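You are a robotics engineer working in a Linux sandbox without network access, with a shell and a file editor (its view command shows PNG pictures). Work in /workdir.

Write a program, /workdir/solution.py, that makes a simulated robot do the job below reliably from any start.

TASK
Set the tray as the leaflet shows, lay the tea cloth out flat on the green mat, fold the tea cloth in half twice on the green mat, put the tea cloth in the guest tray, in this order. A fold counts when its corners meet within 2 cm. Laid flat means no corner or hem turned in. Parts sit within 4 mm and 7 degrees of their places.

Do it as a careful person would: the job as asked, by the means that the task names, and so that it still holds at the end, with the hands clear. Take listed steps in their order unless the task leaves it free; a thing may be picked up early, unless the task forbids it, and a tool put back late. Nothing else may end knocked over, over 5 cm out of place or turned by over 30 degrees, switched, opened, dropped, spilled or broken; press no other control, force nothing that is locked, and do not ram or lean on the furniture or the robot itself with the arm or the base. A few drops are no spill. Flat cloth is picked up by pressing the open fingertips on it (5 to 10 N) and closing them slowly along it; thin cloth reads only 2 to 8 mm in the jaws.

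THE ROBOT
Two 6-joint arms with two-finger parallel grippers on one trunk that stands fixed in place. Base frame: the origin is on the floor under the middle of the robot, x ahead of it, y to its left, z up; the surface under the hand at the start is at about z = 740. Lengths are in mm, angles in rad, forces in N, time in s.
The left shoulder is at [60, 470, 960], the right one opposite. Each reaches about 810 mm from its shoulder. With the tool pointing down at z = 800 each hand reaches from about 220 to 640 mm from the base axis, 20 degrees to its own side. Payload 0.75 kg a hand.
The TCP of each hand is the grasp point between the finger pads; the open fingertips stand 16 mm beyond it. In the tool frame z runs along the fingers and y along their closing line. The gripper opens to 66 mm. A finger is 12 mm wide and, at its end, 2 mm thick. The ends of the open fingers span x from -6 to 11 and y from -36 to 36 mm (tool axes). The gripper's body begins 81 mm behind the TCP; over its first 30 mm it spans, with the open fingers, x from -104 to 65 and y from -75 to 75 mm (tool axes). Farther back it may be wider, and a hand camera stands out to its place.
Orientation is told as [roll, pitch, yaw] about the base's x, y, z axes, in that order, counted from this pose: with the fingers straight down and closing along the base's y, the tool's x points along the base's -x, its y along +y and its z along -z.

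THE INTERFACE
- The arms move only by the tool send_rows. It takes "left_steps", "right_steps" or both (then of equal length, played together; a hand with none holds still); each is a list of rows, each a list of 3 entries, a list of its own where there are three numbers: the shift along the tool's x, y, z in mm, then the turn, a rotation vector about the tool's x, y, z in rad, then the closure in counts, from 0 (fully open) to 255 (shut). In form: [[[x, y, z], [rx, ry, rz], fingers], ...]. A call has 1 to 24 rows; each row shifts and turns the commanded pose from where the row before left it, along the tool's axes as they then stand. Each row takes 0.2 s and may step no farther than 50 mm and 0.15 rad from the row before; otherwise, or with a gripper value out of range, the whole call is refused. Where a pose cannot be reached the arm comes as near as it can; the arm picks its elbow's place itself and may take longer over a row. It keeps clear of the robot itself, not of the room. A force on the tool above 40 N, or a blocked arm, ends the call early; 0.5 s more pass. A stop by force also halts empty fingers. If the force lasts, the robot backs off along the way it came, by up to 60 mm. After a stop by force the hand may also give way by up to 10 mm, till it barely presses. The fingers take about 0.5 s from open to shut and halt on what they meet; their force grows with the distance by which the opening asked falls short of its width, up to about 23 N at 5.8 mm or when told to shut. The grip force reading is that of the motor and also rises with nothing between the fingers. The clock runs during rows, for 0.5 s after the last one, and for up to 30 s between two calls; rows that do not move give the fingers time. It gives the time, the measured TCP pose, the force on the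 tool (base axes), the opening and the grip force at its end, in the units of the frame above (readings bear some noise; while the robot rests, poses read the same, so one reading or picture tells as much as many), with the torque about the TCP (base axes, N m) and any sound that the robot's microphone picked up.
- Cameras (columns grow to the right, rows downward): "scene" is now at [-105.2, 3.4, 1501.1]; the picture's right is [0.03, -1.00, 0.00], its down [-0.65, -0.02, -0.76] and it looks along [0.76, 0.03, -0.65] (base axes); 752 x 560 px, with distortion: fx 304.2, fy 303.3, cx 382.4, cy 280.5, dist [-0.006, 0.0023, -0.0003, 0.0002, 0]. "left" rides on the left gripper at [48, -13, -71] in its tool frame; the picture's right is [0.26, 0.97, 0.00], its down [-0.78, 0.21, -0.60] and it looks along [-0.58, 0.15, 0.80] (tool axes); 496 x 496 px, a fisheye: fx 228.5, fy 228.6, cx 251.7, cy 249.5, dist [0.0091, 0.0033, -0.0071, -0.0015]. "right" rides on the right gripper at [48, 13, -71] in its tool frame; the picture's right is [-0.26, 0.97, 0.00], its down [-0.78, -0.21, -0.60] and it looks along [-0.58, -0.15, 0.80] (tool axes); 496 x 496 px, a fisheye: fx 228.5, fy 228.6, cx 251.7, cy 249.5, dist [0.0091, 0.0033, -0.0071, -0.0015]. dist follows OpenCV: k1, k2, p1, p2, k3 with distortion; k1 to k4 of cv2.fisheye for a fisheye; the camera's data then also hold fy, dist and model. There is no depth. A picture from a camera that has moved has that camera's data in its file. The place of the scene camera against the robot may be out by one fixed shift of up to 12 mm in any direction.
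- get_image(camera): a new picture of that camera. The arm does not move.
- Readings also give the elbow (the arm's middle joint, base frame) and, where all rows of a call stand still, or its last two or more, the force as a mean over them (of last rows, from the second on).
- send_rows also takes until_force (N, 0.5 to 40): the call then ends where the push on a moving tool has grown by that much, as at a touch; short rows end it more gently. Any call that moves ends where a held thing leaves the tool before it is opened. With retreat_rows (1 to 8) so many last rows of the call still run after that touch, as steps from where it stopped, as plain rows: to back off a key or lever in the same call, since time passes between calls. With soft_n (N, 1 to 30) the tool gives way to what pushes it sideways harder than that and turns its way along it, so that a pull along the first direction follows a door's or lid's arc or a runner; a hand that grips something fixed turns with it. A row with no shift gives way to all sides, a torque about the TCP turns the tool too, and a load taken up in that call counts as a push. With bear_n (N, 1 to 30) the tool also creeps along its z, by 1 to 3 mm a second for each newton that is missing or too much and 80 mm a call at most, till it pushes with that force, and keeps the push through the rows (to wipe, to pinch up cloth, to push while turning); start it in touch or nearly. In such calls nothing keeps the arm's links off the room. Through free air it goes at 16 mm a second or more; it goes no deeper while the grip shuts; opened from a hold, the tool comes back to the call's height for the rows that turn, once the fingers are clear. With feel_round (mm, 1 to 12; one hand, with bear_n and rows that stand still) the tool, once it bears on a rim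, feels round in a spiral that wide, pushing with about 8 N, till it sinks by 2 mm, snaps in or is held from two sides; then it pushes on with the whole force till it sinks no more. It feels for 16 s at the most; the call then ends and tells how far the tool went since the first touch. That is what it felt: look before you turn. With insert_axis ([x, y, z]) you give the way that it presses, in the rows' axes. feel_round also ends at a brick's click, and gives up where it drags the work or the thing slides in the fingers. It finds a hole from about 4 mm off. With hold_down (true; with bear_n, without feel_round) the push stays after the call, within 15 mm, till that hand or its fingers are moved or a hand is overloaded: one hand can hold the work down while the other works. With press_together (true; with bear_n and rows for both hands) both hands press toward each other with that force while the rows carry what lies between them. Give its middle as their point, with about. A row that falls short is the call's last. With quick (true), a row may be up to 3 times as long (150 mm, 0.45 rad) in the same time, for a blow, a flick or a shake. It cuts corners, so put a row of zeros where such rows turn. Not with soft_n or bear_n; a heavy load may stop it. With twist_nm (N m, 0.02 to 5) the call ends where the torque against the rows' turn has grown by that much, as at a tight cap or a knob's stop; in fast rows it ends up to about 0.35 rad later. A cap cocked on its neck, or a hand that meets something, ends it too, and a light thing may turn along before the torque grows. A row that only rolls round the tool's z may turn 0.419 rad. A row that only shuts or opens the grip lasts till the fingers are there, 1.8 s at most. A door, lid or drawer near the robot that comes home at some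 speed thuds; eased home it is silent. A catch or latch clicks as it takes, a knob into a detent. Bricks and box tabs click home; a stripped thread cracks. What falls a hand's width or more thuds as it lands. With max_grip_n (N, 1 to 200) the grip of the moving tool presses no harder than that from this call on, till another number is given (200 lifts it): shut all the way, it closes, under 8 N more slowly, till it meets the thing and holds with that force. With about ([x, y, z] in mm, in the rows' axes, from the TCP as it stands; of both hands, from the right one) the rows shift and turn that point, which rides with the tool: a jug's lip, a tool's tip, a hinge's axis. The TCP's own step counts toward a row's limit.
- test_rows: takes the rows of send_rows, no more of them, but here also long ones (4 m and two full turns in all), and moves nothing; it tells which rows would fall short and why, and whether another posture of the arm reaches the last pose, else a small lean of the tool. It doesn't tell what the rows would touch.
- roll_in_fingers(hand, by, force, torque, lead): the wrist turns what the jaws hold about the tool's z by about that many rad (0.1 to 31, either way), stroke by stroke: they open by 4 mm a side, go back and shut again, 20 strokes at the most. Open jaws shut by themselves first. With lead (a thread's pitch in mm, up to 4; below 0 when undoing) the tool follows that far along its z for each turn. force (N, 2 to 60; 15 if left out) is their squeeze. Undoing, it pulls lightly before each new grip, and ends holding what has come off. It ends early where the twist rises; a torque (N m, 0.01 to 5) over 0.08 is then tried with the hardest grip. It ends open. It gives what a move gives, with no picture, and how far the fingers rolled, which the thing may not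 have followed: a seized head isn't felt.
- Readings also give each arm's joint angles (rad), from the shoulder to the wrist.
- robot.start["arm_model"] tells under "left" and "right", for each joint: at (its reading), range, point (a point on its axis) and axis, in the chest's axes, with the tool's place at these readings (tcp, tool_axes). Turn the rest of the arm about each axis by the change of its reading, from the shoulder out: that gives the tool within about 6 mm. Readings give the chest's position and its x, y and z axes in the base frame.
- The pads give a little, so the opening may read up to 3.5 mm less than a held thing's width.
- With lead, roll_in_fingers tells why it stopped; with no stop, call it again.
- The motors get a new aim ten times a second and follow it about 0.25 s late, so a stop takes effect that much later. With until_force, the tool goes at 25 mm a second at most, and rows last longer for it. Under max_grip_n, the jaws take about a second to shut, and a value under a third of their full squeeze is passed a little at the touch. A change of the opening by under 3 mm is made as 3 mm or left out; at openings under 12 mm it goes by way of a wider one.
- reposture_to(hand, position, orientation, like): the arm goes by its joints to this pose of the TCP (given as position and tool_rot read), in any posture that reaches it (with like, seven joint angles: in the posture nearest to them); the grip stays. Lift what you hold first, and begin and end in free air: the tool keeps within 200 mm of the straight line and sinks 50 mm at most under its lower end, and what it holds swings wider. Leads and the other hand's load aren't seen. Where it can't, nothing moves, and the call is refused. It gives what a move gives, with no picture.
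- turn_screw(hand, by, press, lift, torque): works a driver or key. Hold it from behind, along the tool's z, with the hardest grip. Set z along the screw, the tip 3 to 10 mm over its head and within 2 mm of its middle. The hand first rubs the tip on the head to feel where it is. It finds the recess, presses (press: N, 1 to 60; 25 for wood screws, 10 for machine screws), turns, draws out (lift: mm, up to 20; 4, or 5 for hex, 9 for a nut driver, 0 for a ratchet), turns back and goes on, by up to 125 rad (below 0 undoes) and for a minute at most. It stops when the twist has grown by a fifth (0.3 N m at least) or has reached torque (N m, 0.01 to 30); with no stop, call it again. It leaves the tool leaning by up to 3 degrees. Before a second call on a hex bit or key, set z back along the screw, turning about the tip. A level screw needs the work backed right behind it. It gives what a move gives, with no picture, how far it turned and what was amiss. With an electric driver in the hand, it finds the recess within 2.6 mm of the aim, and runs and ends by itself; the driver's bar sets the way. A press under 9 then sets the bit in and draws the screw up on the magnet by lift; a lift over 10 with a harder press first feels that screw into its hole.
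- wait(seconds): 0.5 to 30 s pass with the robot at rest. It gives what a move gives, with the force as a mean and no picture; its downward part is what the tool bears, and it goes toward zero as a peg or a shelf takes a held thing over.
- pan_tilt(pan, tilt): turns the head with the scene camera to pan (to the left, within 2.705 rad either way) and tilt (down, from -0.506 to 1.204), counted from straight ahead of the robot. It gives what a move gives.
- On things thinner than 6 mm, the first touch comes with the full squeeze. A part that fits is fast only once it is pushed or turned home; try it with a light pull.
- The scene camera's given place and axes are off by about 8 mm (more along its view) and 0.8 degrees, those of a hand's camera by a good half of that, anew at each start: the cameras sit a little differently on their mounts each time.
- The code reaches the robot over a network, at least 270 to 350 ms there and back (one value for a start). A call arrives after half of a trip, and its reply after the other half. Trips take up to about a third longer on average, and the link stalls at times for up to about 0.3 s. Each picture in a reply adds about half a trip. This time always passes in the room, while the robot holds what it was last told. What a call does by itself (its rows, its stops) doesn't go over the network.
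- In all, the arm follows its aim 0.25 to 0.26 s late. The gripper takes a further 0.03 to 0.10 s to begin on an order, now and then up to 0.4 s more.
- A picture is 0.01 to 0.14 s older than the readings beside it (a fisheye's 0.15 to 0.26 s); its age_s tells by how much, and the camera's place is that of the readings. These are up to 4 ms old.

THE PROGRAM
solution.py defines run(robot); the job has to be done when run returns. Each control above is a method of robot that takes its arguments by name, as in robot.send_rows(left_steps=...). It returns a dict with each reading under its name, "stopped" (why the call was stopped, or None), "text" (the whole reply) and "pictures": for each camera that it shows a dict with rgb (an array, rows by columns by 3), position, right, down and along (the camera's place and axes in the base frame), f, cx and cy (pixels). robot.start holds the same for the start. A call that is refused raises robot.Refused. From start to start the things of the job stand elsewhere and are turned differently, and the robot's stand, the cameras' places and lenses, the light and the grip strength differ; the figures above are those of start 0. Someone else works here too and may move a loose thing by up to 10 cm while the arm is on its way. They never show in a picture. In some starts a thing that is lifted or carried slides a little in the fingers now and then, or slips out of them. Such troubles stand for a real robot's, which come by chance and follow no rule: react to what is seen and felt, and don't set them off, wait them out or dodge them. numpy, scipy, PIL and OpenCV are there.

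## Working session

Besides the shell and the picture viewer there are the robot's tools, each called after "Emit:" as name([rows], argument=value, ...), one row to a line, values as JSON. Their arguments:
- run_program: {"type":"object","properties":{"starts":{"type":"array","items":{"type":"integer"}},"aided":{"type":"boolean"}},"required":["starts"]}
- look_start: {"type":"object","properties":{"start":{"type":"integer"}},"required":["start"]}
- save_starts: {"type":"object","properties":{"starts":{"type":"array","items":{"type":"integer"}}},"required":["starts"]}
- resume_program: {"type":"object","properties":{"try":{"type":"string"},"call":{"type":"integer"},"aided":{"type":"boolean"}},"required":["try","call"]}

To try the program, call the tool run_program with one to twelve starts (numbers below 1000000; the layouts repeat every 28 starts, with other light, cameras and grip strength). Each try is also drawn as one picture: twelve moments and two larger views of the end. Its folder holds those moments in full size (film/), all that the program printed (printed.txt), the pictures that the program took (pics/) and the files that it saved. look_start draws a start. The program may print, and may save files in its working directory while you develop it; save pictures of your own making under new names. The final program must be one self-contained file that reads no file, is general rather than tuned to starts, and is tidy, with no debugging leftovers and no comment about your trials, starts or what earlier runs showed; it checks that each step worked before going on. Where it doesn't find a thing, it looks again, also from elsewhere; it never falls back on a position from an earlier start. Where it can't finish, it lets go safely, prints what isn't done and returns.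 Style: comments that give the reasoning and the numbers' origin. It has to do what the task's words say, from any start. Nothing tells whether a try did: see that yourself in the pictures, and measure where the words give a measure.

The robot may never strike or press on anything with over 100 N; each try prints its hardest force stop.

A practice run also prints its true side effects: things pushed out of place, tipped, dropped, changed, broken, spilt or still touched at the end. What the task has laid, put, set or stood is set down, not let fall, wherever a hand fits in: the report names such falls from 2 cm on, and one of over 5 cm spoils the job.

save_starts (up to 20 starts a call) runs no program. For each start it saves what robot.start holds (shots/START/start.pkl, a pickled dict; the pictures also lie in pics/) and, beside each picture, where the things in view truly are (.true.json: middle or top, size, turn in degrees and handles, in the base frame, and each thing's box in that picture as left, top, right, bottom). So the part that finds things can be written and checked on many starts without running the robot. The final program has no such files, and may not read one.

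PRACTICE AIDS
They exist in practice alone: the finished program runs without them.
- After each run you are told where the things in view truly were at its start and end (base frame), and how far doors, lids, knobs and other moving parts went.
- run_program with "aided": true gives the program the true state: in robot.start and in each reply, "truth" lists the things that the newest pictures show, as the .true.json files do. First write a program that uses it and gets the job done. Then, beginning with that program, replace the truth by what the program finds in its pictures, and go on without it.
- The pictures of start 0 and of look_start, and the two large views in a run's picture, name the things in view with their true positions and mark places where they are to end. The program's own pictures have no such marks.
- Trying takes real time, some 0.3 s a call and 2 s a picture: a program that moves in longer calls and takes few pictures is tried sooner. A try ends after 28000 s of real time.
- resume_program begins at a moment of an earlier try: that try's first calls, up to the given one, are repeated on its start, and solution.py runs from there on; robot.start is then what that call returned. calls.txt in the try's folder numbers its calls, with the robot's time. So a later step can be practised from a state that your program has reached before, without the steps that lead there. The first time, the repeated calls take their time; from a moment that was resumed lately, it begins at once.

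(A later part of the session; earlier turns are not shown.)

```bash
cd /workdir && cat src/60_seeing_parts.py src/65_setting.py
```

```text
# ------------------------------------------------------ seeing the tray's parts
# All four parts are round and 56 mm wide. A part's spot is the middle of its underside.

PART_WIDTH = 56.0
ALL_ROUND = np.arange(12) * np.pi / 6       # bearings, counted from the line of sight
NEAR_SIDE = np.pi + np.array([-0.7, -0.35, 0.0, 0.35, 0.7])
FAR_SIDE = np.linspace(-1.6, 1.6, 7)


def greenness(colours):
    return chroma(colours)[0]


def redness(colours):
    return -chroma(colours)[0]


def darkness(colours):
    return -np.log(colours.sum(-1) + 9)


def is_grey(colours):
    a, b = chroma(colours)
    return (abs(a + 0.05) < 0.11) & (a + b > -0.39) & (b < 0) & (colours[..., 0] > 35)


def is_teal(colours):
    a, b = chroma(colours)
    return (a > 0.15) & (a + b > -0.15) & (b < -0.1) & (colours[..., 1] > 45)


def is_red(colours):
    return (redness(colours) > 0.56) & (colours[..., 0] > 25)


# Each of these rates from 0 to 1 how much spots look like one part. see(radius, height, bearings)
# gives the colours round them.

def like_bowl(see):
    return is_red(see(19, 30)).mean(-1) - is_red(see(37, 30, FAR_SIDE)).mean(-1)


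def like_mug(see):
    inside, beyond = see(16, 74), see(35, 74, FAR_SIDE)
    stands_out = abs(np.log((beyond + 3) / (inside.mean(-2, keepdims=True) + 3))).max(-1) > 0.2
    wall = (greenness(see(28, 62, NEAR_SIDE)) > 0.06).mean(-1)
    shaded = is_grey(inside) & (inside[..., 1] < 105)       # the leaflet is as grey, but lighter
    return shaded.mean(-1) * wall * stands_out.mean(-1) * (1 - like_infuser(see))


def like_infuser(see):
    hole, flange = see(12, 49), see(24, 49)
    contrast = darkness(hole).mean(-1, keepdims=True) - darkness(flange)
    return is_pale(hole, -0.36).mean(-1) * (np.clip(contrast / 0.35, 0, 1) * is_grey(flange)).mean(-1) ** 2


def like_lid(see):
    return is_teal(see(18, 12)).mean(-1) - is_teal(see(37, 12)).mean(-1)


class Part:
    """height: of the whole. rim, radius: the height and size of its clearest circle, across which
    `shade` falls outward; wall: how far that shade goes on down its outside. tips, width: where
    the fingertips hold it, and how wide it is there."""

    def __init__(self, name, like, height, rim, radius, shade, wall, tips, width):
        self.name, self.like, self.height = name, like, height
        self.rim, self.radius, self.shade, self.wall = rim, radius, shade, wall
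        self.tips, self.width, self.span = tips, width, min(width + 24, FULL_OPEN)

    def find(self, view, spots):
        """The one of these spots at which the picture shows this part, or None."""
        sight = bearing(spots - view.position)

        def see(radius, height, bearings=ALL_ROUND):
            return view.colours(spots[:, None] + at(radius * heading(sight[:, None] + bearings), height))

        rating = self.like(see)
        if not len(spots) or rating.max() < 0.6:
            return None
        near = (norm(spots - spots[rating.argmax()]) < 20) & (rating > 0.85 * rating.max())
        return spots[near].mean(0)

    def measure(self, view, spot, looseness=1.0):
        """The spot made exact by the rim in a close picture; None if no such rim is there.
        looseness is how far its height may be from the one given."""
        spot, given = np.array(spot, float), spot[2]
        outward = at(heading(np.arange(72) * np.pi / 36), 0.0)
        for reach in (7.0, 4.0, 2.5, 2.5):
            rim = spot + self.rim * UP + self.radius * outward
            rim[:, 2] -= self.wall * (((view.position - rim) * outward).sum(1) > 0)
            steps = np.arange(-reach, reach + 0.1, 0.25)
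            colours = view.colours(rim[:, None] + steps[:, None] * outward[:, None])
            shade = self.shade(colours)
            fall = shade[:, :-6] - shade[:, 6:]
            weight = np.clip(fall - 0.6 * fall.max(1, keepdims=True), 0, None) + 1e-9
            miss = (weight * steps[3:-3]).sum(1) / weight.sum(1)
            clear = (fall.max(1) > 0.05) & (colours.max(-1).min(1) > 24)
            # A rim that is higher shows farther from the camera on this level.
            slant = (rim - view.position) / (view.position[2] - rim[:, 2:])
            levers = at(outward, (slant * outward).sum(1))[clear]
            fit = least_squares(lambda shift: np.r_[(levers @ shift - miss[clear]) / 3, (spot[2] + shift[2] - given) / looseness / 6],
                                np.zeros(3), loss="cauchy", f_scale=reach / 18)
            spot += fit.x
        self.inliers = (abs(fit.fun[:-1]) < 0.3).sum()
        return spot if self.inliers > 26 else None


BOWL = Part("drip bowl", like_bowl, 30.0, 30.0, 28.0, redness, 3.0, 15.0, 56.0)
MUG = Part("tea mug", like_mug, 74.0, 74.0, 25.5, redness, 0.0, 50.0, 56.0)
INFUSER = Part("tea infuser", like_infuser, 49.0, 49.0, 19.5, darkness, 0.0, 39.0, 56.0)
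LID = Part("mug lid", like_lid, 28.0, 12.0, 28.0, greenness, 6.0, 14.5, 16.0)
PARTS = (BOWL, MUG, INFUSER, LID)       # in the leaflet's order


# -------------------------------------------------------- setting the tray
# The parts stand on the left and the tray on the right, and neither hand reaches both. So the
# left hand sets each part on the mat, and the right hand takes it from there.

# In the tray's axes, as the hand cameras show them. Each leaves its part 1.3 mm of play.
RECESS = {BOWL: np.array([100.0, 48.5]), MUG: np.array([100.0, -48.5])}
RECESS_DEPTH = 6.0
# What a part goes into, and how deep.
RESTS_IN = {INFUSER: (MUG, 40.0), LID: (INFUSER, 6.0)}
TWISTS = (0.0, 0.3, -0.3, 0.6, -0.6, 0.9, -0.9, 1.25, -1.25, 1.6, -1.6)
NUDGES = np.concatenate([np.zeros((1, 2)), 2.0 * heading(np.arange(6) * np.pi / 3),
                         3.7 * heading(np.arange(10) * np.pi / 5)])


class Setting:

    def __init__(self, arms, room):
        self.arms, self.room = arms, room
        self.mat, self.tray = arms.calibration.value["mat"], arms.calibration.value["tray"]
        self.spots = {}         # where each part was last seen
        self.done = []          # the parts that sit in their places
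        self.in_vain = []       # spots that looked like a part from afar only

    # ---- finding them

    def note(self, part, spot):
        self.spots[part] = spot
        self.room.put(part.name, at(spot, 0.0), (PART_WIDTH + 2,) * 2, spot[2] + part.height, PART_WIDTH / 2)

    def forget(self, part):
        self.spots.pop(part, None)
        self.room.things.pop(part.name, None)

    def look_round(self, view, centre, size):
        """Note the loose parts that a picture shows in that area. Returns them."""
        spots = Plan(view, centre, size, TABLE, 4.0).grid.reshape(-1, 2)
        spots = spots[self.room.beside("leaflet", spots) > 20]
        for spot in self.in_vain + [self.spots[part] for part in self.done]:
            spots = spots[norm(spots - spot[:2]) > 25]
        floor = np.where(local(self.tray, spots)[:, 0] > COMPARTMENT[0] + COMPARTMENT_SIZE / 2, TRAY_TOP, TRAY_FLOOR)
        spots = at(spots, np.where(self.room.beside("tray", spots) < 0, floor, TABLE))
        found = {part: part.find(view, spots) for part in PARTS if part not in self.done}
        found = {part: spot for part, spot in found.items() if spot is not None}
        for part, spot in found.items():
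            self.note(part, spot)
        return found

    def survey(self, wanted):
        self.arms.park()
        scene = self.arms.look("scene")
        self.room.find_leaflet(scene, self.mat)
        self.room.find_basket(scene, self.tray)
        if wanted in self.look_round(scene, (530, 0), (620, 1300)):
            return
        # Something may hide it from the head, so the hands look from above.
        for hand, x, y in (("left", 450, 250), ("left", 480, 450), ("left", 420, 50), ("right", 420, -120), ("right", 480, -380)):
            pose = self.arms.reaching(hand, np.array([x, y, 920.0]), 0.0, 0.3)
            if pose and self.room.clearance(pose, FULL_OPEN) > 20:
                self.arms.move({hand: pose}, opening=FULL_OPEN)
                self.arms.grip([hand], [FULL_OPEN])
                found = self.look_round(self.arms.look(hand), (x + 80, y), (500, 400))
                self.arms.park([hand])
                if wanted in found:
                    return
        self.forget(wanted)
        raise Trouble("the %s was not found standing upright" % wanted.name)

    # ---- planning

    def holding(self, hand, part, spot, tilt, margin, skip=()):
        """A pose in which the hand holds a part at that spot, or None. The tilt is about the
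        closing line, so the pads stay parallel to the part's wall."""
        for twist in TWISTS:
            axes = tool_axes(bearing(spot - SHOULDER[hand]) + twist, tilt)
            pose = spot + (part.tips + 8) * UP + 8 * axes[:, 2], axes
            if self.arms.reaches(hand, pose) and self.arms.joints(hand, (pose[0] + 45 * UP, axes)) is not None \
                    and self.room.clearance(pose, part.span, [part.name, *skip]) > margin:
                return pose
        return None

    def plan(self, hand, part, goal, skip=()):
        """The poses at which to take a part and to set it at goal, equally tilted; or None."""
        for margin in (12, 6, 2):
            for tilt in np.arange(0, 0.9, 0.04):
                there = self.holding(hand, part, goal, tilt, margin, skip)
                here = there and self.holding(hand, part, self.spots[part], tilt, margin, ["tray"])
                if here:
                    return here, there
        return None

    def relay_spot(self, part):
        """A free spot on the mat that both hands reach, as far to the left as the right one does upright."""
        spots = at(np.mgrid[340:500:20, -200:40:20].reshape(2, -1).T, TABLE)
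        for spot in sorted(spots, key=lambda spot: norm(spot[:2] - [400, -30])):
            if (abs(local(self.mat, spot)) < MAT_SIZE / 2 - 30).all() and self.room.distance(spot, [part.name]) > 75:
                return spot
        raise Trouble("there is no room on the mat for the %s" % part.name)

    def route(self, hand, part, start, end):
        """Poses between two that keep a held part as low as the things on the way allow:
        if it slips, it lands on its foot."""
        foot = (self.spots[part] + at(PART_WIDTH / 2 * heading(ALL_ROUND), 0.0) - start[0]) @ start[1]
        points = np.concatenate([hand_points(part.width), foot])
        line = (end[0] - start[0])[:2]
        routes = []
        for share, aside in [(0.5, 0)] + [(s, a) for s in (0.15, 0.4, 0.7) for a in (-150, -100, -50, 50, 100, 150)]:
            corners = np.array([start[0][:2], start[0][:2] + share * line + aside * left_of(unit(line)), end[0][:2]])
            run = np.r_[0, np.cumsum(norm(np.diff(corners, axis=0)))]
            steps = np.linspace(0, run[-1], 2 + int(run[-1] / 22))
            poses = [(at([np.interp(step, run, c) for c in corners.T], start[0][2] + 10),
                      about_z(step / (run[-1] + 1e-9) * wrap(yaw_of(end[1]) - yaw_of(start[1]))) @ start[1]) for step in steps]
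            lifts = np.array([self.room.lift(point + points @ axes.T, [part.name]) for point, axes in poses])
            lifts = np.max([lifts, np.r_[lifts[1:], 0], np.r_[0, lifts[:-1]]], 0)
            path = [self.arms.swung(hand, point + lift * UP, axes, most=0.25) for (point, axes), lift in zip(poses, lifts)]
            if all(path):
                routes.append((run[-1] + lifts.sum() / 2 + 2 * lifts.max(), path))
        if not routes:
            raise Trouble("there is no way for the %s" % part.name)
        return min(routes, key=lambda route: route[0])[1]

    # ---- moving them

    def hover(self, hand, part, pose):
        """Look at a part from just above the pose that would hold it."""
        arms, (point, axes) = self.arms, pose
        top = self.spots[part][2] + part.height
        poses = [arms.swung(hand, at(point, z), axes) for z in (max(top + 30, 880.0), top + 30)]
        arms.move({hand: [pose for pose in poses[int(norm((arms.pose(hand)[0] - point)[:2]) < 20):] if pose]}, opening=FULL_OPEN)
        arms.grip([hand], [FULL_OPEN])
        return arms.look(hand)

    def take(self, hand, part, goal, skip=()):
        """Grip a part so that it can be set at goal. Returns the pose for that."""
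        arms = self.arms
        for _ in range(3):
            poses = self.plan(hand, part, goal, skip)
            if poses is None:
                raise Trouble("the %s is out of reach" % part.name)
            believed = self.spots[part]
            view = self.hover(hand, part, poses[0])
            spot = part.measure(view, believed)
            if spot is not None and norm((spot - believed)[:2]) < 14:
                break
            # It may have been moved meanwhile.
            if part not in self.look_round(view, believed, (300, 300)):
                raise Trouble("the %s is not where it was" % part.name)
        else:
            self.in_vain.append(believed)
            raise Trouble("the %s's rim is not to be seen" % part.name)
        self.note(part, spot)
        point, axes = poses[0][0] + spot - believed, poses[0][1]
        # First a little way only: a fingertip that meets the rim then presses lightly.
        over = spot[2] + part.height
        arms.move({hand: (at(point, over + 5), axes)}, 14, opening=part.span)
        arms.centre({hand: point})
        arms.move({hand: (at(point, max(over - 6, point[2])), axes)}, SLOW)
        if arms.pose(hand)[0][2] > over - 1.5:
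            raise Trouble("a finger has met the %s's rim" % part.name)
        if over - 7 > point[2]:
            arms.move({hand: (point, axes)}, SLOW)
        arms.grip([hand], [part.width + 2, 0])
        self.check_grip(hand, part)
        return poses[1]

    def check_grip(self, hand, part):
        if not -5 < self.arms.opening[hand] - part.width < 3:
            raise Trouble("the %s is not in the %s hand" % (part.name, hand))

    def carry(self, hand, part, end):
        """Bring a part just gripped over the pose `end`. Returns its spot in the tool's axes."""
        point, axes = start = self.arms.pose(hand)
        held = (self.spots[part] - point) @ axes * [1, 0, 1]    # the jaws have centred it
        path = self.route(hand, part, start, end)
        self.arms.move({hand: path[0]}, SLOW)
        self.check_grip(hand, part)
        self.arms.move({hand: path[1:]}, STEADY)
        self.check_grip(hand, part)
        return held

    def release(self, hand, part, spot):
        """Open, and rise till the hand camera has the part in view."""
        self.arms.grip([hand], [part.span])
        self.note(part, spot)
        point, axes = self.arms.pose(hand)
        self.arms.shift([hand], lambda axes: [(spot[2] + part.height + rise - point[2]) * UP for rise in (5, 30)], 12)

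    def relay(self, part):
        spot = self.relay_spot(part)
        _, axes = end = self.take("left", part, spot)
        held = self.carry("left", part, end)
        self.arms.move({"left": (spot - axes @ held - 1.5 * UP, axes)}, 5, free=False)
        self.release("left", part, spot)

    def seat_of(self, part):
        """The spot at which a part belongs, how deep it sinks in there, and the things under it."""
        if part in RECESS:
            return at(world(self.tray, RECESS[part]), TRAY_TOP - RECESS_DEPTH), RECESS_DEPTH, ["tray"]
        below, depth = RESTS_IN[part]
        return self.spots[below] + (below.height - depth) * UP, depth, ["tray", MUG.name, INFUSER.name]

    def seat(self, part):
        arms, hand = self.arms, "right"
        goal, depth, below = self.seat_of(part)
        _, axes = end = self.take(hand, part, goal, below)
        held = self.carry(hand, part, end)
        held = self.in_hand(hand, part, held)

        def lower(xy, height, **options):
            """Take the part's underside to that height over its seat. Returns how far it stays above that."""
            arms.move({hand: (at(xy, goal[2] + height) - axes @ held, axes)}, 4, **options)
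            point, turned = arms.pose(hand)
            return (point + turned @ held)[2] - goal[2] - height

        for nudge in NUDGES[:TRIES]:
            xy = goal[:2] + nudge
            if nudge.any():
                lower(xy, depth + 8)
            lower(xy, depth + 3)
            arms.centre({hand: xy}, held, 0.4)
            if lower(xy, depth - 6.5, free=False) < 3.2:
                break
        else:
            raise Trouble("the %s would not go into its place" % part.name)
        if depth > 8:
            lower(xy, 0.5, free=False)
        self.release(hand, part, goal)
        arms.grip([hand], [FULL_OPEN])
        return part.measure(arms.look(hand), goal)

    def in_hand(self, hand, part, held):
        """The part may have slid in the fingers."""
        self.arms.grip([hand], [0])
        point, axes = self.arms.pose(hand)
        self.seen = part.measure(self.arms.look(hand), point + axes @ held, 3.0)
        return held

    def recover(self, trouble):
        print("trying again:", trouble)
        for hand in HANDS:
            if self.arms.closure[hand] == 255 and self.arms.opening[hand] > 8:
                raise trouble
            with suppress(Trouble):
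                self.arms.grip([hand], [FULL_OPEN])
                if self.arms.pose(hand)[0][2] < 860:
                    self.arms.shift([hand], lambda axes: [60 * UP], 12)

    def set_tray(self):
        for part in PARTS:
            for _ in range(8):
                try:
                    self.survey(part)
                    goal, _, below = self.seat_of(part)
                    if not self.plan("right", part, goal, below):
                        # If others stand in its way, the nearest of them goes to the mat first.
                        loose = sorted((p for p in self.spots if p not in self.done),
                                       key=lambda p: norm(self.spots[p] - self.spots[part]))
                        self.relay(next((p for p in loose if self.plan("left", p, self.relay_spot(p))), part))
                        continue
                    spot = self.seat(part)
                    if spot is not None and norm(spot - goal) < 3.5:
                        self.note(part, spot)
                        self.done.append(part)
                        break
                except Trouble as trouble:
                    self.recover(trouble)
            else:
                raise Trouble("the %s is not in its place" % part.name)


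TRIES = 17
```

```bash
cd /workdir && cat src/70_seeing_cloth.py src/80_cloth.py
```

```text
# -------------------------------------------------------- seeing the cloth

CLOTH = 300.0                       # the side of the square tea cloth
STRIPES = np.array([1, 3, 5]) / 6   # where its white stripes meet two of its hems


def cloth_mask(plan):
    """The blue parts and the stripes and sheen between them."""
    blue = opened(is_blue(plan.image), 3)
    beside = cv2.distanceTransform(np.uint8(~blue), cv2.DIST_L2, 3) * plan.scale < 7
    return opened(closed(blue, int(11 / plan.scale) | 1) | (beside & is_pale(plan.image, -0.17)), 3)


class Corner:
    """A tip of an outline: where it is, its angle, and which way the cloth lies from it."""

    def __init__(self, outline, index):
        self.index, self.point = index, outline[index]
        arms = [outline[(index + s * np.arange(4, 17)) % len(outline)] for s in (-1, 1)]
        self.back, self.ahead = (unit(arm[-5:].mean(0) - arm[:5].mean(0)) for arm in arms)
        self.angle = (bearing(self.back) - bearing(self.ahead)) % (2 * np.pi)
        self.inward = heading(bearing(self.ahead) + self.angle / 2)
        # Blur rounds a tip off, and a turned-in tip is missing altogether: the gap between
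        # the outline and the point where its two edges would meet tells which.
        a, b = (arm.mean(0) for arm in arms)
        along = np.linalg.lstsq(np.stack([self.back, -self.ahead], 1), b - a, rcond=None)[0][0]
        self.tip = a + along * self.back
        self.blunt = norm(outline - self.tip).min()
        if self.blunt > 6:
            self.tip = self.point


class Shape:
    """The cloth's outline on a level plane, counter-clockwise in steps of 2 mm."""
    STEP = 2.0

    def __init__(self, view, outline, z):
        self.view, self.z = view, z
        if cv2.contourArea(np.float32(outline), oriented=True) < 0:
            outline = outline[::-1]
        outline = sum(np.roll(outline, k, 0) for k in range(-2, 3)) / 5
        ring = np.concatenate([outline, outline[:1]])
        run = np.r_[0, np.cumsum(norm(np.diff(ring, axis=0)))]
        self.outline = np.stack([np.interp(np.arange(0, run[-1], self.STEP), run, c) for c in ring.T], 1)
        self.area = area(self.outline)
        self.place, self.size = box_of(self.outline)
        back, ahead = (np.roll(self.outline, k, 0) - self.outline for k in (11, -11))
        angle = (bearing(back) - bearing(ahead)) % (2 * np.pi)
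        sharpest = angle <= np.min([np.roll(angle, k) for k in range(-10, 11)], 0)
        self.corners = [Corner(self.outline, i) for i in np.flatnonzero(sharpest & (angle < 2.45))]
        for corner in self.corners:
            self._judge(corner)

    @classmethod
    def seen(cls, view, centre, size, z=TABLE + 2, scale=1.0, least_area=6000):
        plan = Plan(view, centre, size, z, scale)
        found = plan.blobs(cloth_mask(plan), least_area)
        return cls(view, found[0], z) if found else None

    def depth(self, points):
        """How far inside the outline points lie; negative outside."""
        ring = np.float32(self.outline)
        points = np.asarray(points, float)
        found = [cv2.pointPolygonTest(ring, tuple(p), True) for p in points.reshape(-1, 2)]
        return np.reshape(found, points.shape[:-1])

    def edge(self, first, second):
        """The outline from one corner on to another."""
        count = (second.index - first.index) % len(self.outline)
        return np.roll(self.outline, -first.index, 0)[:count + 1]

    def _stripes(self, corner, way):
        """How far from a corner white stripes meet the outline, going on (1) or back (-1)."""
        steps = np.arange(9, 50)
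        rim = self.outline[(corner.index + way * steps) % len(self.outline)]
        along = unit(np.roll(self.outline, -4, 0) - np.roll(self.outline, 4, 0))
        inward = left_of(along[(corner.index + way * steps) % len(self.outline)])
        red = np.mean([self.view.colours(at(rim + depth * inward, self.z))[:, 0] for depth in (10, 13, 16)], 0)
        # A stripe gives back about three times the red of the blue ground; sheen up to 1.5 times.
        peaks = (red > 1.6 * np.percentile(red, 40)) & (red >= np.roll(red, 1)) & (red >= np.roll(red, -1))
        return norm(rim[peaks] - corner.tip)

    def _judge(self, corner):
        """At a real corner a stripe meets one of the two hems a sixth of the side away, and none
        meets the other. striped says which (1 ahead, -1 back); it is 0 at the end of a fold."""
        corner.striped = 0
        if 0.9 < corner.angle < 2.0:
            ahead, back = self._stripes(corner, 1), self._stripes(corner, -1)
            for way, these, others in ((1, ahead, back), (-1, back, ahead)):
                if len(these) and (abs(these - STRIPES[0] * CLOTH) < 13).all() and not (others < 75).any():
                    corner.striped = way

    def hem(self, first, second):
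        """Whether the outline from one corner to the next could be one whole hem."""
        length = self.STEP * (len(self.edge(first, second)) - 1)
        return 0.8 * CLOTH < length < 1.1 * CLOTH and norm(first.tip - second.tip) > 0.85 * length

    def nearest(self, point, within=np.inf):
        """The corner nearest to a point; None if there is none so near."""
        near = [corner for corner in self.corners if norm(corner.tip - point) < within]
        return min(near, key=lambda corner: norm(corner.tip - point), default=None)

    def outmost(self, way, point, within):
        """The outline's farthest point along `way` among those near point."""
        near = self.outline[norm(self.outline - point) < within]
        if not len(near):
            raise Trouble("the tea cloth is not where it should be")
        return near[np.argmax(near @ way)]

    def inside(self, point, way, depth):
        """The spot on the line through point along `way` where it has entered the cloth by depth."""
        line = point + np.arange(-40.0, 60.0)[:, None] * way
        return line[np.argmax(self.depth(line) > 0)] + depth * way

    def chords(self, across):
        """Cuts through the outline along `across`, clear of its two sides: their ends, (n, 2, 2)."""
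        s, t = self.outline @ across, self.outline @ left_of(across)
        stations = np.linspace(t.min() + 30, t.max() - 30, 12)
        ends = np.array([[s[near].min(), s[near].max()] for near in abs(t - stations[:, None]) < self.STEP])
        return ends[..., None] * across + stations[:, None, None] * left_of(across)

    def halving(self, across, insets):
        """The two ends, right one first, of the line that halves the cloth along about `across`,
        so far inside the outline. It is square to the two edges that it crosses."""
        middles = self.chords(left_of(across)).mean(1)
        across = unit(middles[:6].mean(0) - middles[6:].mean(0))
        middle = np.median(self.chords(across).mean(1) @ across)
        edges = self.chords(left_of(across))[4:8].mean(0)
        edges += (middle - edges @ across)[:, None] * across
        return edges + np.array([[insets[0]], [-insets[1]]]) * left_of(across)

    def square(self):
        """The four corners, counter-clockwise from the near right, if the cloth lies open with
        no more than ripples in it; else None."""
        corners = [self.nearest(point, 60) for point in rectangle(self.place, self.size)]
        if all(corners) and self.area > 0.75 * CLOTH ** 2 and all(
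                first.angle < 2.0 and self.hem(first, second) for first, second in zip(corners, corners[1:] + corners)):
            return corners
        return None


def square_place(tips):
    """The place (x, y, yaw) of the square that fits four tips best."""
    centre, model = tips.mean(0), rectangle(np.zeros(3), (1, 1))
    return np.r_[centre, np.arctan2((left_of(model) * (tips - centre)).sum(), (model * (tips - centre)).sum())]


# ------------------------------------------------------ handling the cloth

PINCH_FORCE = 7.0       # N on the open fingertips; the task says 5 to 10
CORNER_GRIP = 42.0      # openings to pinch from: narrow at a corner, to gather little,
WIDE_GRIP = 58.0        # and wide where it is crumpled, so that all layers buckle
CORNER_TILT = 0.3       # keeps the grippers' bodies apart at the two ends of a hem
# How a hanging strip comes down taut while its foot stays put, from a catenary that
# friction just holds: the hand's way ahead and its height, as shares of the length.
LAYING = np.array([[0, 1.05], [0.17, 0.93], [0.35, 0.82], [0.52, 0.69], [0.68, 0.54], [0.8, 0.41],
                   [0.88, 0.29], [0.94, 0.18], [0.98, 0.08], [1, 0]])


def rising(start, end):
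    """Stations from one to another, up first and across later."""
    shares = np.arange(1, 7)[:, None] / 6
    return start + shares ** np.array([1.5, 1.5, 0.8, 1.5, 1.5])[:len(start)] * (end - start)


def laying(start, end, length):
    """Stations that lay down what hangs by that length. What the way has beyond the length
    is used up early: brushing over the mat turns the hem backward, so that it can't tuck in."""
    way = norm((end - start)[:2])
    brushed = np.minimum(np.linspace(0, 2.2, len(LAYING)), 1) * max(way - length, 0)
    ahead = LAYING[:, 0] * length + brushed
    stations = start + (ahead / ahead[-1])[:, None] * (end - start)
    stations[:, 2] = end[2] + LAYING[:, 1] * length
    return stations


def upper(axes):
    """The way from a leaning hand's middle to its upper finger; nil if both are level."""
    return axes[:, 1] * np.clip(axes[2, 1] / 0.4, -1, 1)


class Pair:
    """Both hands as they hold one line of the cloth. A station is that line's middle (x, y, z),
    its bearing from the right hand to the left, and its length."""

    def __init__(self, arms, room, poses, upright=False):
        self.arms, self.room = arms, room
        left, right = (poses[hand][0] for hand in HANDS)
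        self.start = np.r_[(left + right) / 2, bearing(left - right), norm((left - right)[:2])]
        self.axes = {hand: tool_axes(yaw_of(axes), CORNER_TILT) if upright else axes
                     for hand, (_, axes) in poses.items()}

    def station(self, xy, z, turned=0.0):
        return np.r_[xy, z, self.start[3] + turned, self.start[4]]

    def paths(self, stations, leans=0.0):
        """The hands' poses at the stations, leaning back by so much; None if they can't reach or would meet."""
        paths = {hand: [] for hand in HANDS}
        for (x, y, z, angle, span), lean in zip(stations, np.broadcast_to(leans, len(stations))):
            swing = turn(-lean * at(heading(angle), 0.0)) @ about_z(angle - self.start[3])
            poses = [self.arms.swung(hand, at([x, y] + SIDE[hand] * span / 2 * heading(angle), z),
                                     swing @ self.axes[hand]) for hand in HANDS]
            if not all(poses) or hands_apart(poses) < 6 or min(self.room.clearance(pose, 0.0) for pose in poses) < 3:
                return None
            for hand, pose in zip(HANDS, poses):
                paths[hand].append(pose)
        return paths

    def go(self, stations, speed, leans=0.0, **options):
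        paths = self.paths(stations, leans)
        if paths is None:
            raise Trouble("the hands can't reach where the cloth has to go")
        self.arms.move(paths, speed, **options)


class ClothHands:
    """Looking at the cloth, pinching it, stroking it and letting it go."""

    def __init__(self, arms, room):
        self.arms, self.room = arms, room
        self.mat, self.tray = arms.calibration.value["mat"], arms.calibration.value["tray"]

    def survey(self):
        """The cloth's outline from the scene camera, with the hands out of the way."""
        self.arms.park()
        scene = self.arms.look("scene")
        self.room.find_leaflet(scene, self.mat)
        self.room.find_basket(scene, self.tray)
        shape = Shape.seen(scene, self.mat[:2], (560, 1300))
        if shape is None:
            raise Trouble("the tea cloth is not to be seen")
        return shape

    def free_width(self):
        """The stretch of y over which the mat is free of the basket."""
        ys = self.mat[1] + np.arange(-200.0, 201.0, 2.0)
        xs = self.mat[0] + np.arange(-170.0, 171.0, 20.0)
        free = self.room.beside("basket", np.stack(np.meshgrid(xs, ys), -1)).min(1) > 0
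        return ys[0], ys[np.argmin(np.r_[free, False]) - 1]

    def margin(self, points):
        """How far points lie inside the mat and off the basket."""
        return min((MAT_SIZE / 2 - abs(local(self.mat, points))).min(), self.room.beside("basket", points).min())

    def fits(self, hand, pose, opening):
        return pose is not None and self.arms.reaches(hand, pose) and self.room.clearance(pose, opening) > 2

    def come_over(self, poses, opening):
        """To low poses; from afar by way of a height that clears all on the table."""
        paths = {}
        for hand, (point, axes) in poses.items():
            above = None
            if norm((self.arms.pose(hand)[0] - point)[:2]) > 100:
                above = self.arms.swung(hand, at(point + [0, 50 * SIDE[hand], 0], max(point[2], 880.0)), axes)
            paths[hand] = [above or (point, axes), (point, axes)]
        self.arms.move(paths, opening=opening)

    def close_up(self, poses, height, size):
        """Hover over the poses and outline the cloth there with each hand's own camera."""
        self.come_over({hand: self.arms.swung(hand, point + height * UP, axes) or (point + 45 * UP, axes)
                        for hand, (point, axes) in poses.items()}, FULL_OPEN)
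        self.arms.grip(poses, [FULL_OPEN])
        return {hand: Shape.seen(self.arms.look(hand), point, size, point[2], size / 400, 1000)
                for hand, (point, _) in poses.items()}

    def touching(self, hand, xy, yaw, opening, liked=0.0):
        """Both fingertips on the cloth round xy, closing across yaw, and tilted as near to `liked` as
        reach and room allow. The tilt is about the closing line, so that both fingers press alike."""
        floor = TRAY_FLOOR if self.room.beside("tray", xy) < 0 else TABLE
        for tilt in sorted(np.arange(-0.32, 0.86, 0.04), key=lambda tilt: abs(tilt - liked)):
            axes = tool_axes(yaw, tilt)
            # Tilted, a fingertip stands on its corner, 5 mm from its middle.
            point = at(xy, floor) - axes @ np.array([5.0, 0, 0.9]) * np.clip(tilt / 0.15, -1, 1)
            if self.arms.reaches(hand, (point, axes)) and self.arms.joints(hand, (point + 45 * UP, axes)) is not None \
                    and self.room.clearance((point, axes), opening, ["tray"] * (floor > TABLE)) > 4:
                return point, axes
        return None

    def corner_pose(self, hand, shape, corner, yaw, opening=CORNER_GRIP):
        """The pinch nearest to a corner that has both fingertips well on the cloth, or None."""
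        across = left_of(heading(yaw)) * (opening / 2 + 1)
        for inset in np.arange(22.0, 80.0, 2.0):
            spots = corner.tip + inset * corner.inward + np.arange(-10, 11, 2)[:, None] * left_of(corner.inward)
            margins = np.minimum(shape.depth(spots + across), shape.depth(spots - across))
            if margins.max() > 5.5:
                return self.touching(hand, spots[margins.argmax()], yaw, opening, CORNER_TILT)
        return None

    def corner_poses(self, hand, shape, corner):
        """The best few pinches. Closing across the corner leaves the least crease; other ways
        serve where reach or room forbid that."""
        poses = []
        for twist in (0.0, 0.4, -0.4, 0.8, -0.8, np.pi / 2):
            for flip in (0.0, np.pi):
                pose = len(poses) < 5 and self.corner_pose(hand, shape, corner, bearing(corner.inward) + twist + flip)
                poses += [pose] if pose else []
        return poses

    def bear_down(self, poses, force):
        """From just above, press the fingertips on the cloth. Returns each aim's height over its pose."""
        self.arms.move({hand: (point - 2 * UP, axes) for hand, (point, axes) in poses.items()}, SLOW, free=False)
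        return {hand: raised - 2 for hand, raised in self.arms.press(poses, force).items()}

    def pinch(self, poses, opening, lift=20.0):
        """Press the open fingertips on the cloth, close slowly and lift a little. Returns the
        hands that got nothing."""
        arms = self.arms
        self.come_over({hand: (point + 30 * UP, axes) for hand, (point, axes) in poses.items()}, opening)
        self.bear_down(poses, PINCH_FORCE)
        # Under 12 mm the jaws go by way of a wider opening, so the last step is one jump.
        arms.glide(poses, np.linspace(opening, 14, 9)[1:])
        arms.grip(poses, [0, 0])
        arms.move({hand: (point + lift * UP, axes) for hand, (point, axes) in poses.items()}, SLOW)
        return [hand for hand in poses if not self.holds(hand)]

    def holds(self, hand):
        return self.arms.closure[hand] == 255 and self.arms.opening[hand] > 0.6

    def pinch_corners(self, corners, poses):
        """Pinch {hand: corner} at about these poses, each placed anew by a close look.
        Returns how far from the tips the hands hold."""
        insets = {}
        for opening in (CORNER_GRIP, WIDE_GRIP):
            for hand, near in self.close_up(poses, 70.0, 180.0).items():
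                # A corner that stands up shows elsewhere from here than from the scene camera.
                on_cloth = near is not None and near.depth(poses[hand][0][:2]) > 0
                found = near and (near.nearest(corners[hand].tip, 25 if on_cloth else 45) or corners[hand])
                pose = found and self.corner_pose(hand, near, found, yaw_of(poses[hand][1]), opening)
                if not pose and not on_cloth:
                    raise Trouble("a corner of the tea cloth is not where it was")
                pose = pose or poses[hand]
                poses, insets[hand] = {**poses, hand: pose}, norm(pose[0][:2] - found.tip)
            poses = {hand: poses[hand] for hand in self.pinch(poses, opening)}
            if not poses:
                return insets
        raise Trouble("a corner of the tea cloth could not be pinched")

    def unpinch(self, hands, opening):
        """The pinch backwards: pressing while the fingers open irons its crease out."""
        poses = {}
        for hand in hands:
            point, axes = self.arms.pose(hand)
            poses[hand] = self.touching(hand, point[:2], yaw_of(axes), opening, CORNER_TILT)
        pressing = {hand: pose for hand, pose in poses.items() if pose}
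        if pressing and hands_apart([pressing.get(hand) or self.arms.pose(hand) for hand in HANDS]) > 2:
            self.bear_down(pressing, PINCH_FORCE - 1)
        self.arms.glide(hands, np.r_[np.linspace(14, opening, 6), opening, opening])
        self.back_off(hands)

    def let_go(self, hands):
        self.arms.grip(hands, [32.0])
        self.back_off(hands)

    def slip_off(self, hands):
        """Leaning hands let go: the lower finger stays while the jaws open, then slides out from under."""
        poses = {hand: self.arms.pose(hand) for hand in hands}
        poses = {hand: (point + 7 * upper(axes), axes) for hand, (point, axes) in poses.items()}
        self.arms.move(poses, 4, opening=14.0)
        self.arms.grip(hands, [14.0])
        # They right themselves as they back away, or the wrists would meet the trunk.
        paths = {hand: [self.arms.swung(hand, point + rise * UP - back * unit(at(axes[:, 2], 0.0)),
                                        turn(righted * unit(np.cross(UP, axes[:, 2]))) @ axes)
                        for back, rise, righted in ((20, 16, 0.12), (33, 48, 0.25), (36, 95, 0.3))]
                 for hand, (point, axes) in poses.items()}
        self.arms.move({hand: [pose for pose in path if pose] for hand, path in paths.items() if any(path)}, SLOW)

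    def back_off(self, hands):
        self.arms.shift(hands, lambda axes: (12 * UP, 20 * UP - 50 * axes[:, 2]), 14)

    def stroking(self, hand, points):
        """The poses of a stroke with shut fingers through these points, or None."""
        yaw = bearing(np.mean(points, 0) - SHOULDER[hand][:2])
        farthest = max(points, key=lambda xy: norm(xy - SHOULDER[hand][:2]))
        for yaw in (yaw, yaw + 0.6, yaw - 0.6):
            pose = self.touching(hand, farthest, yaw, 0.0)
            if pose:
                path = [(pose[0] + at(xy - farthest, 0.0), pose[1]) for xy in points]
                if all(self.fits(hand, pose, 0.0) for pose in path):
                    return path
        return None

    def stroke(self, paths):
        """Press shut fingertips on the cloth and slide them: the cloth clings to them more than to the mat."""
        starts = {hand: path[0] for hand, path in paths.items()}
        self.come_over({hand: (point + 35 * UP, axes) for hand, (point, axes) in starts.items()}, 0.0)
        heights = self.bear_down(starts, PINCH_FORCE)
        self.arms.move({hand: [(point + (heights[hand] - 1) * UP, axes) for point, axes in path]
                        for hand, path in paths.items()}, SLOW, free=False)
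        self.back_off(paths)
```

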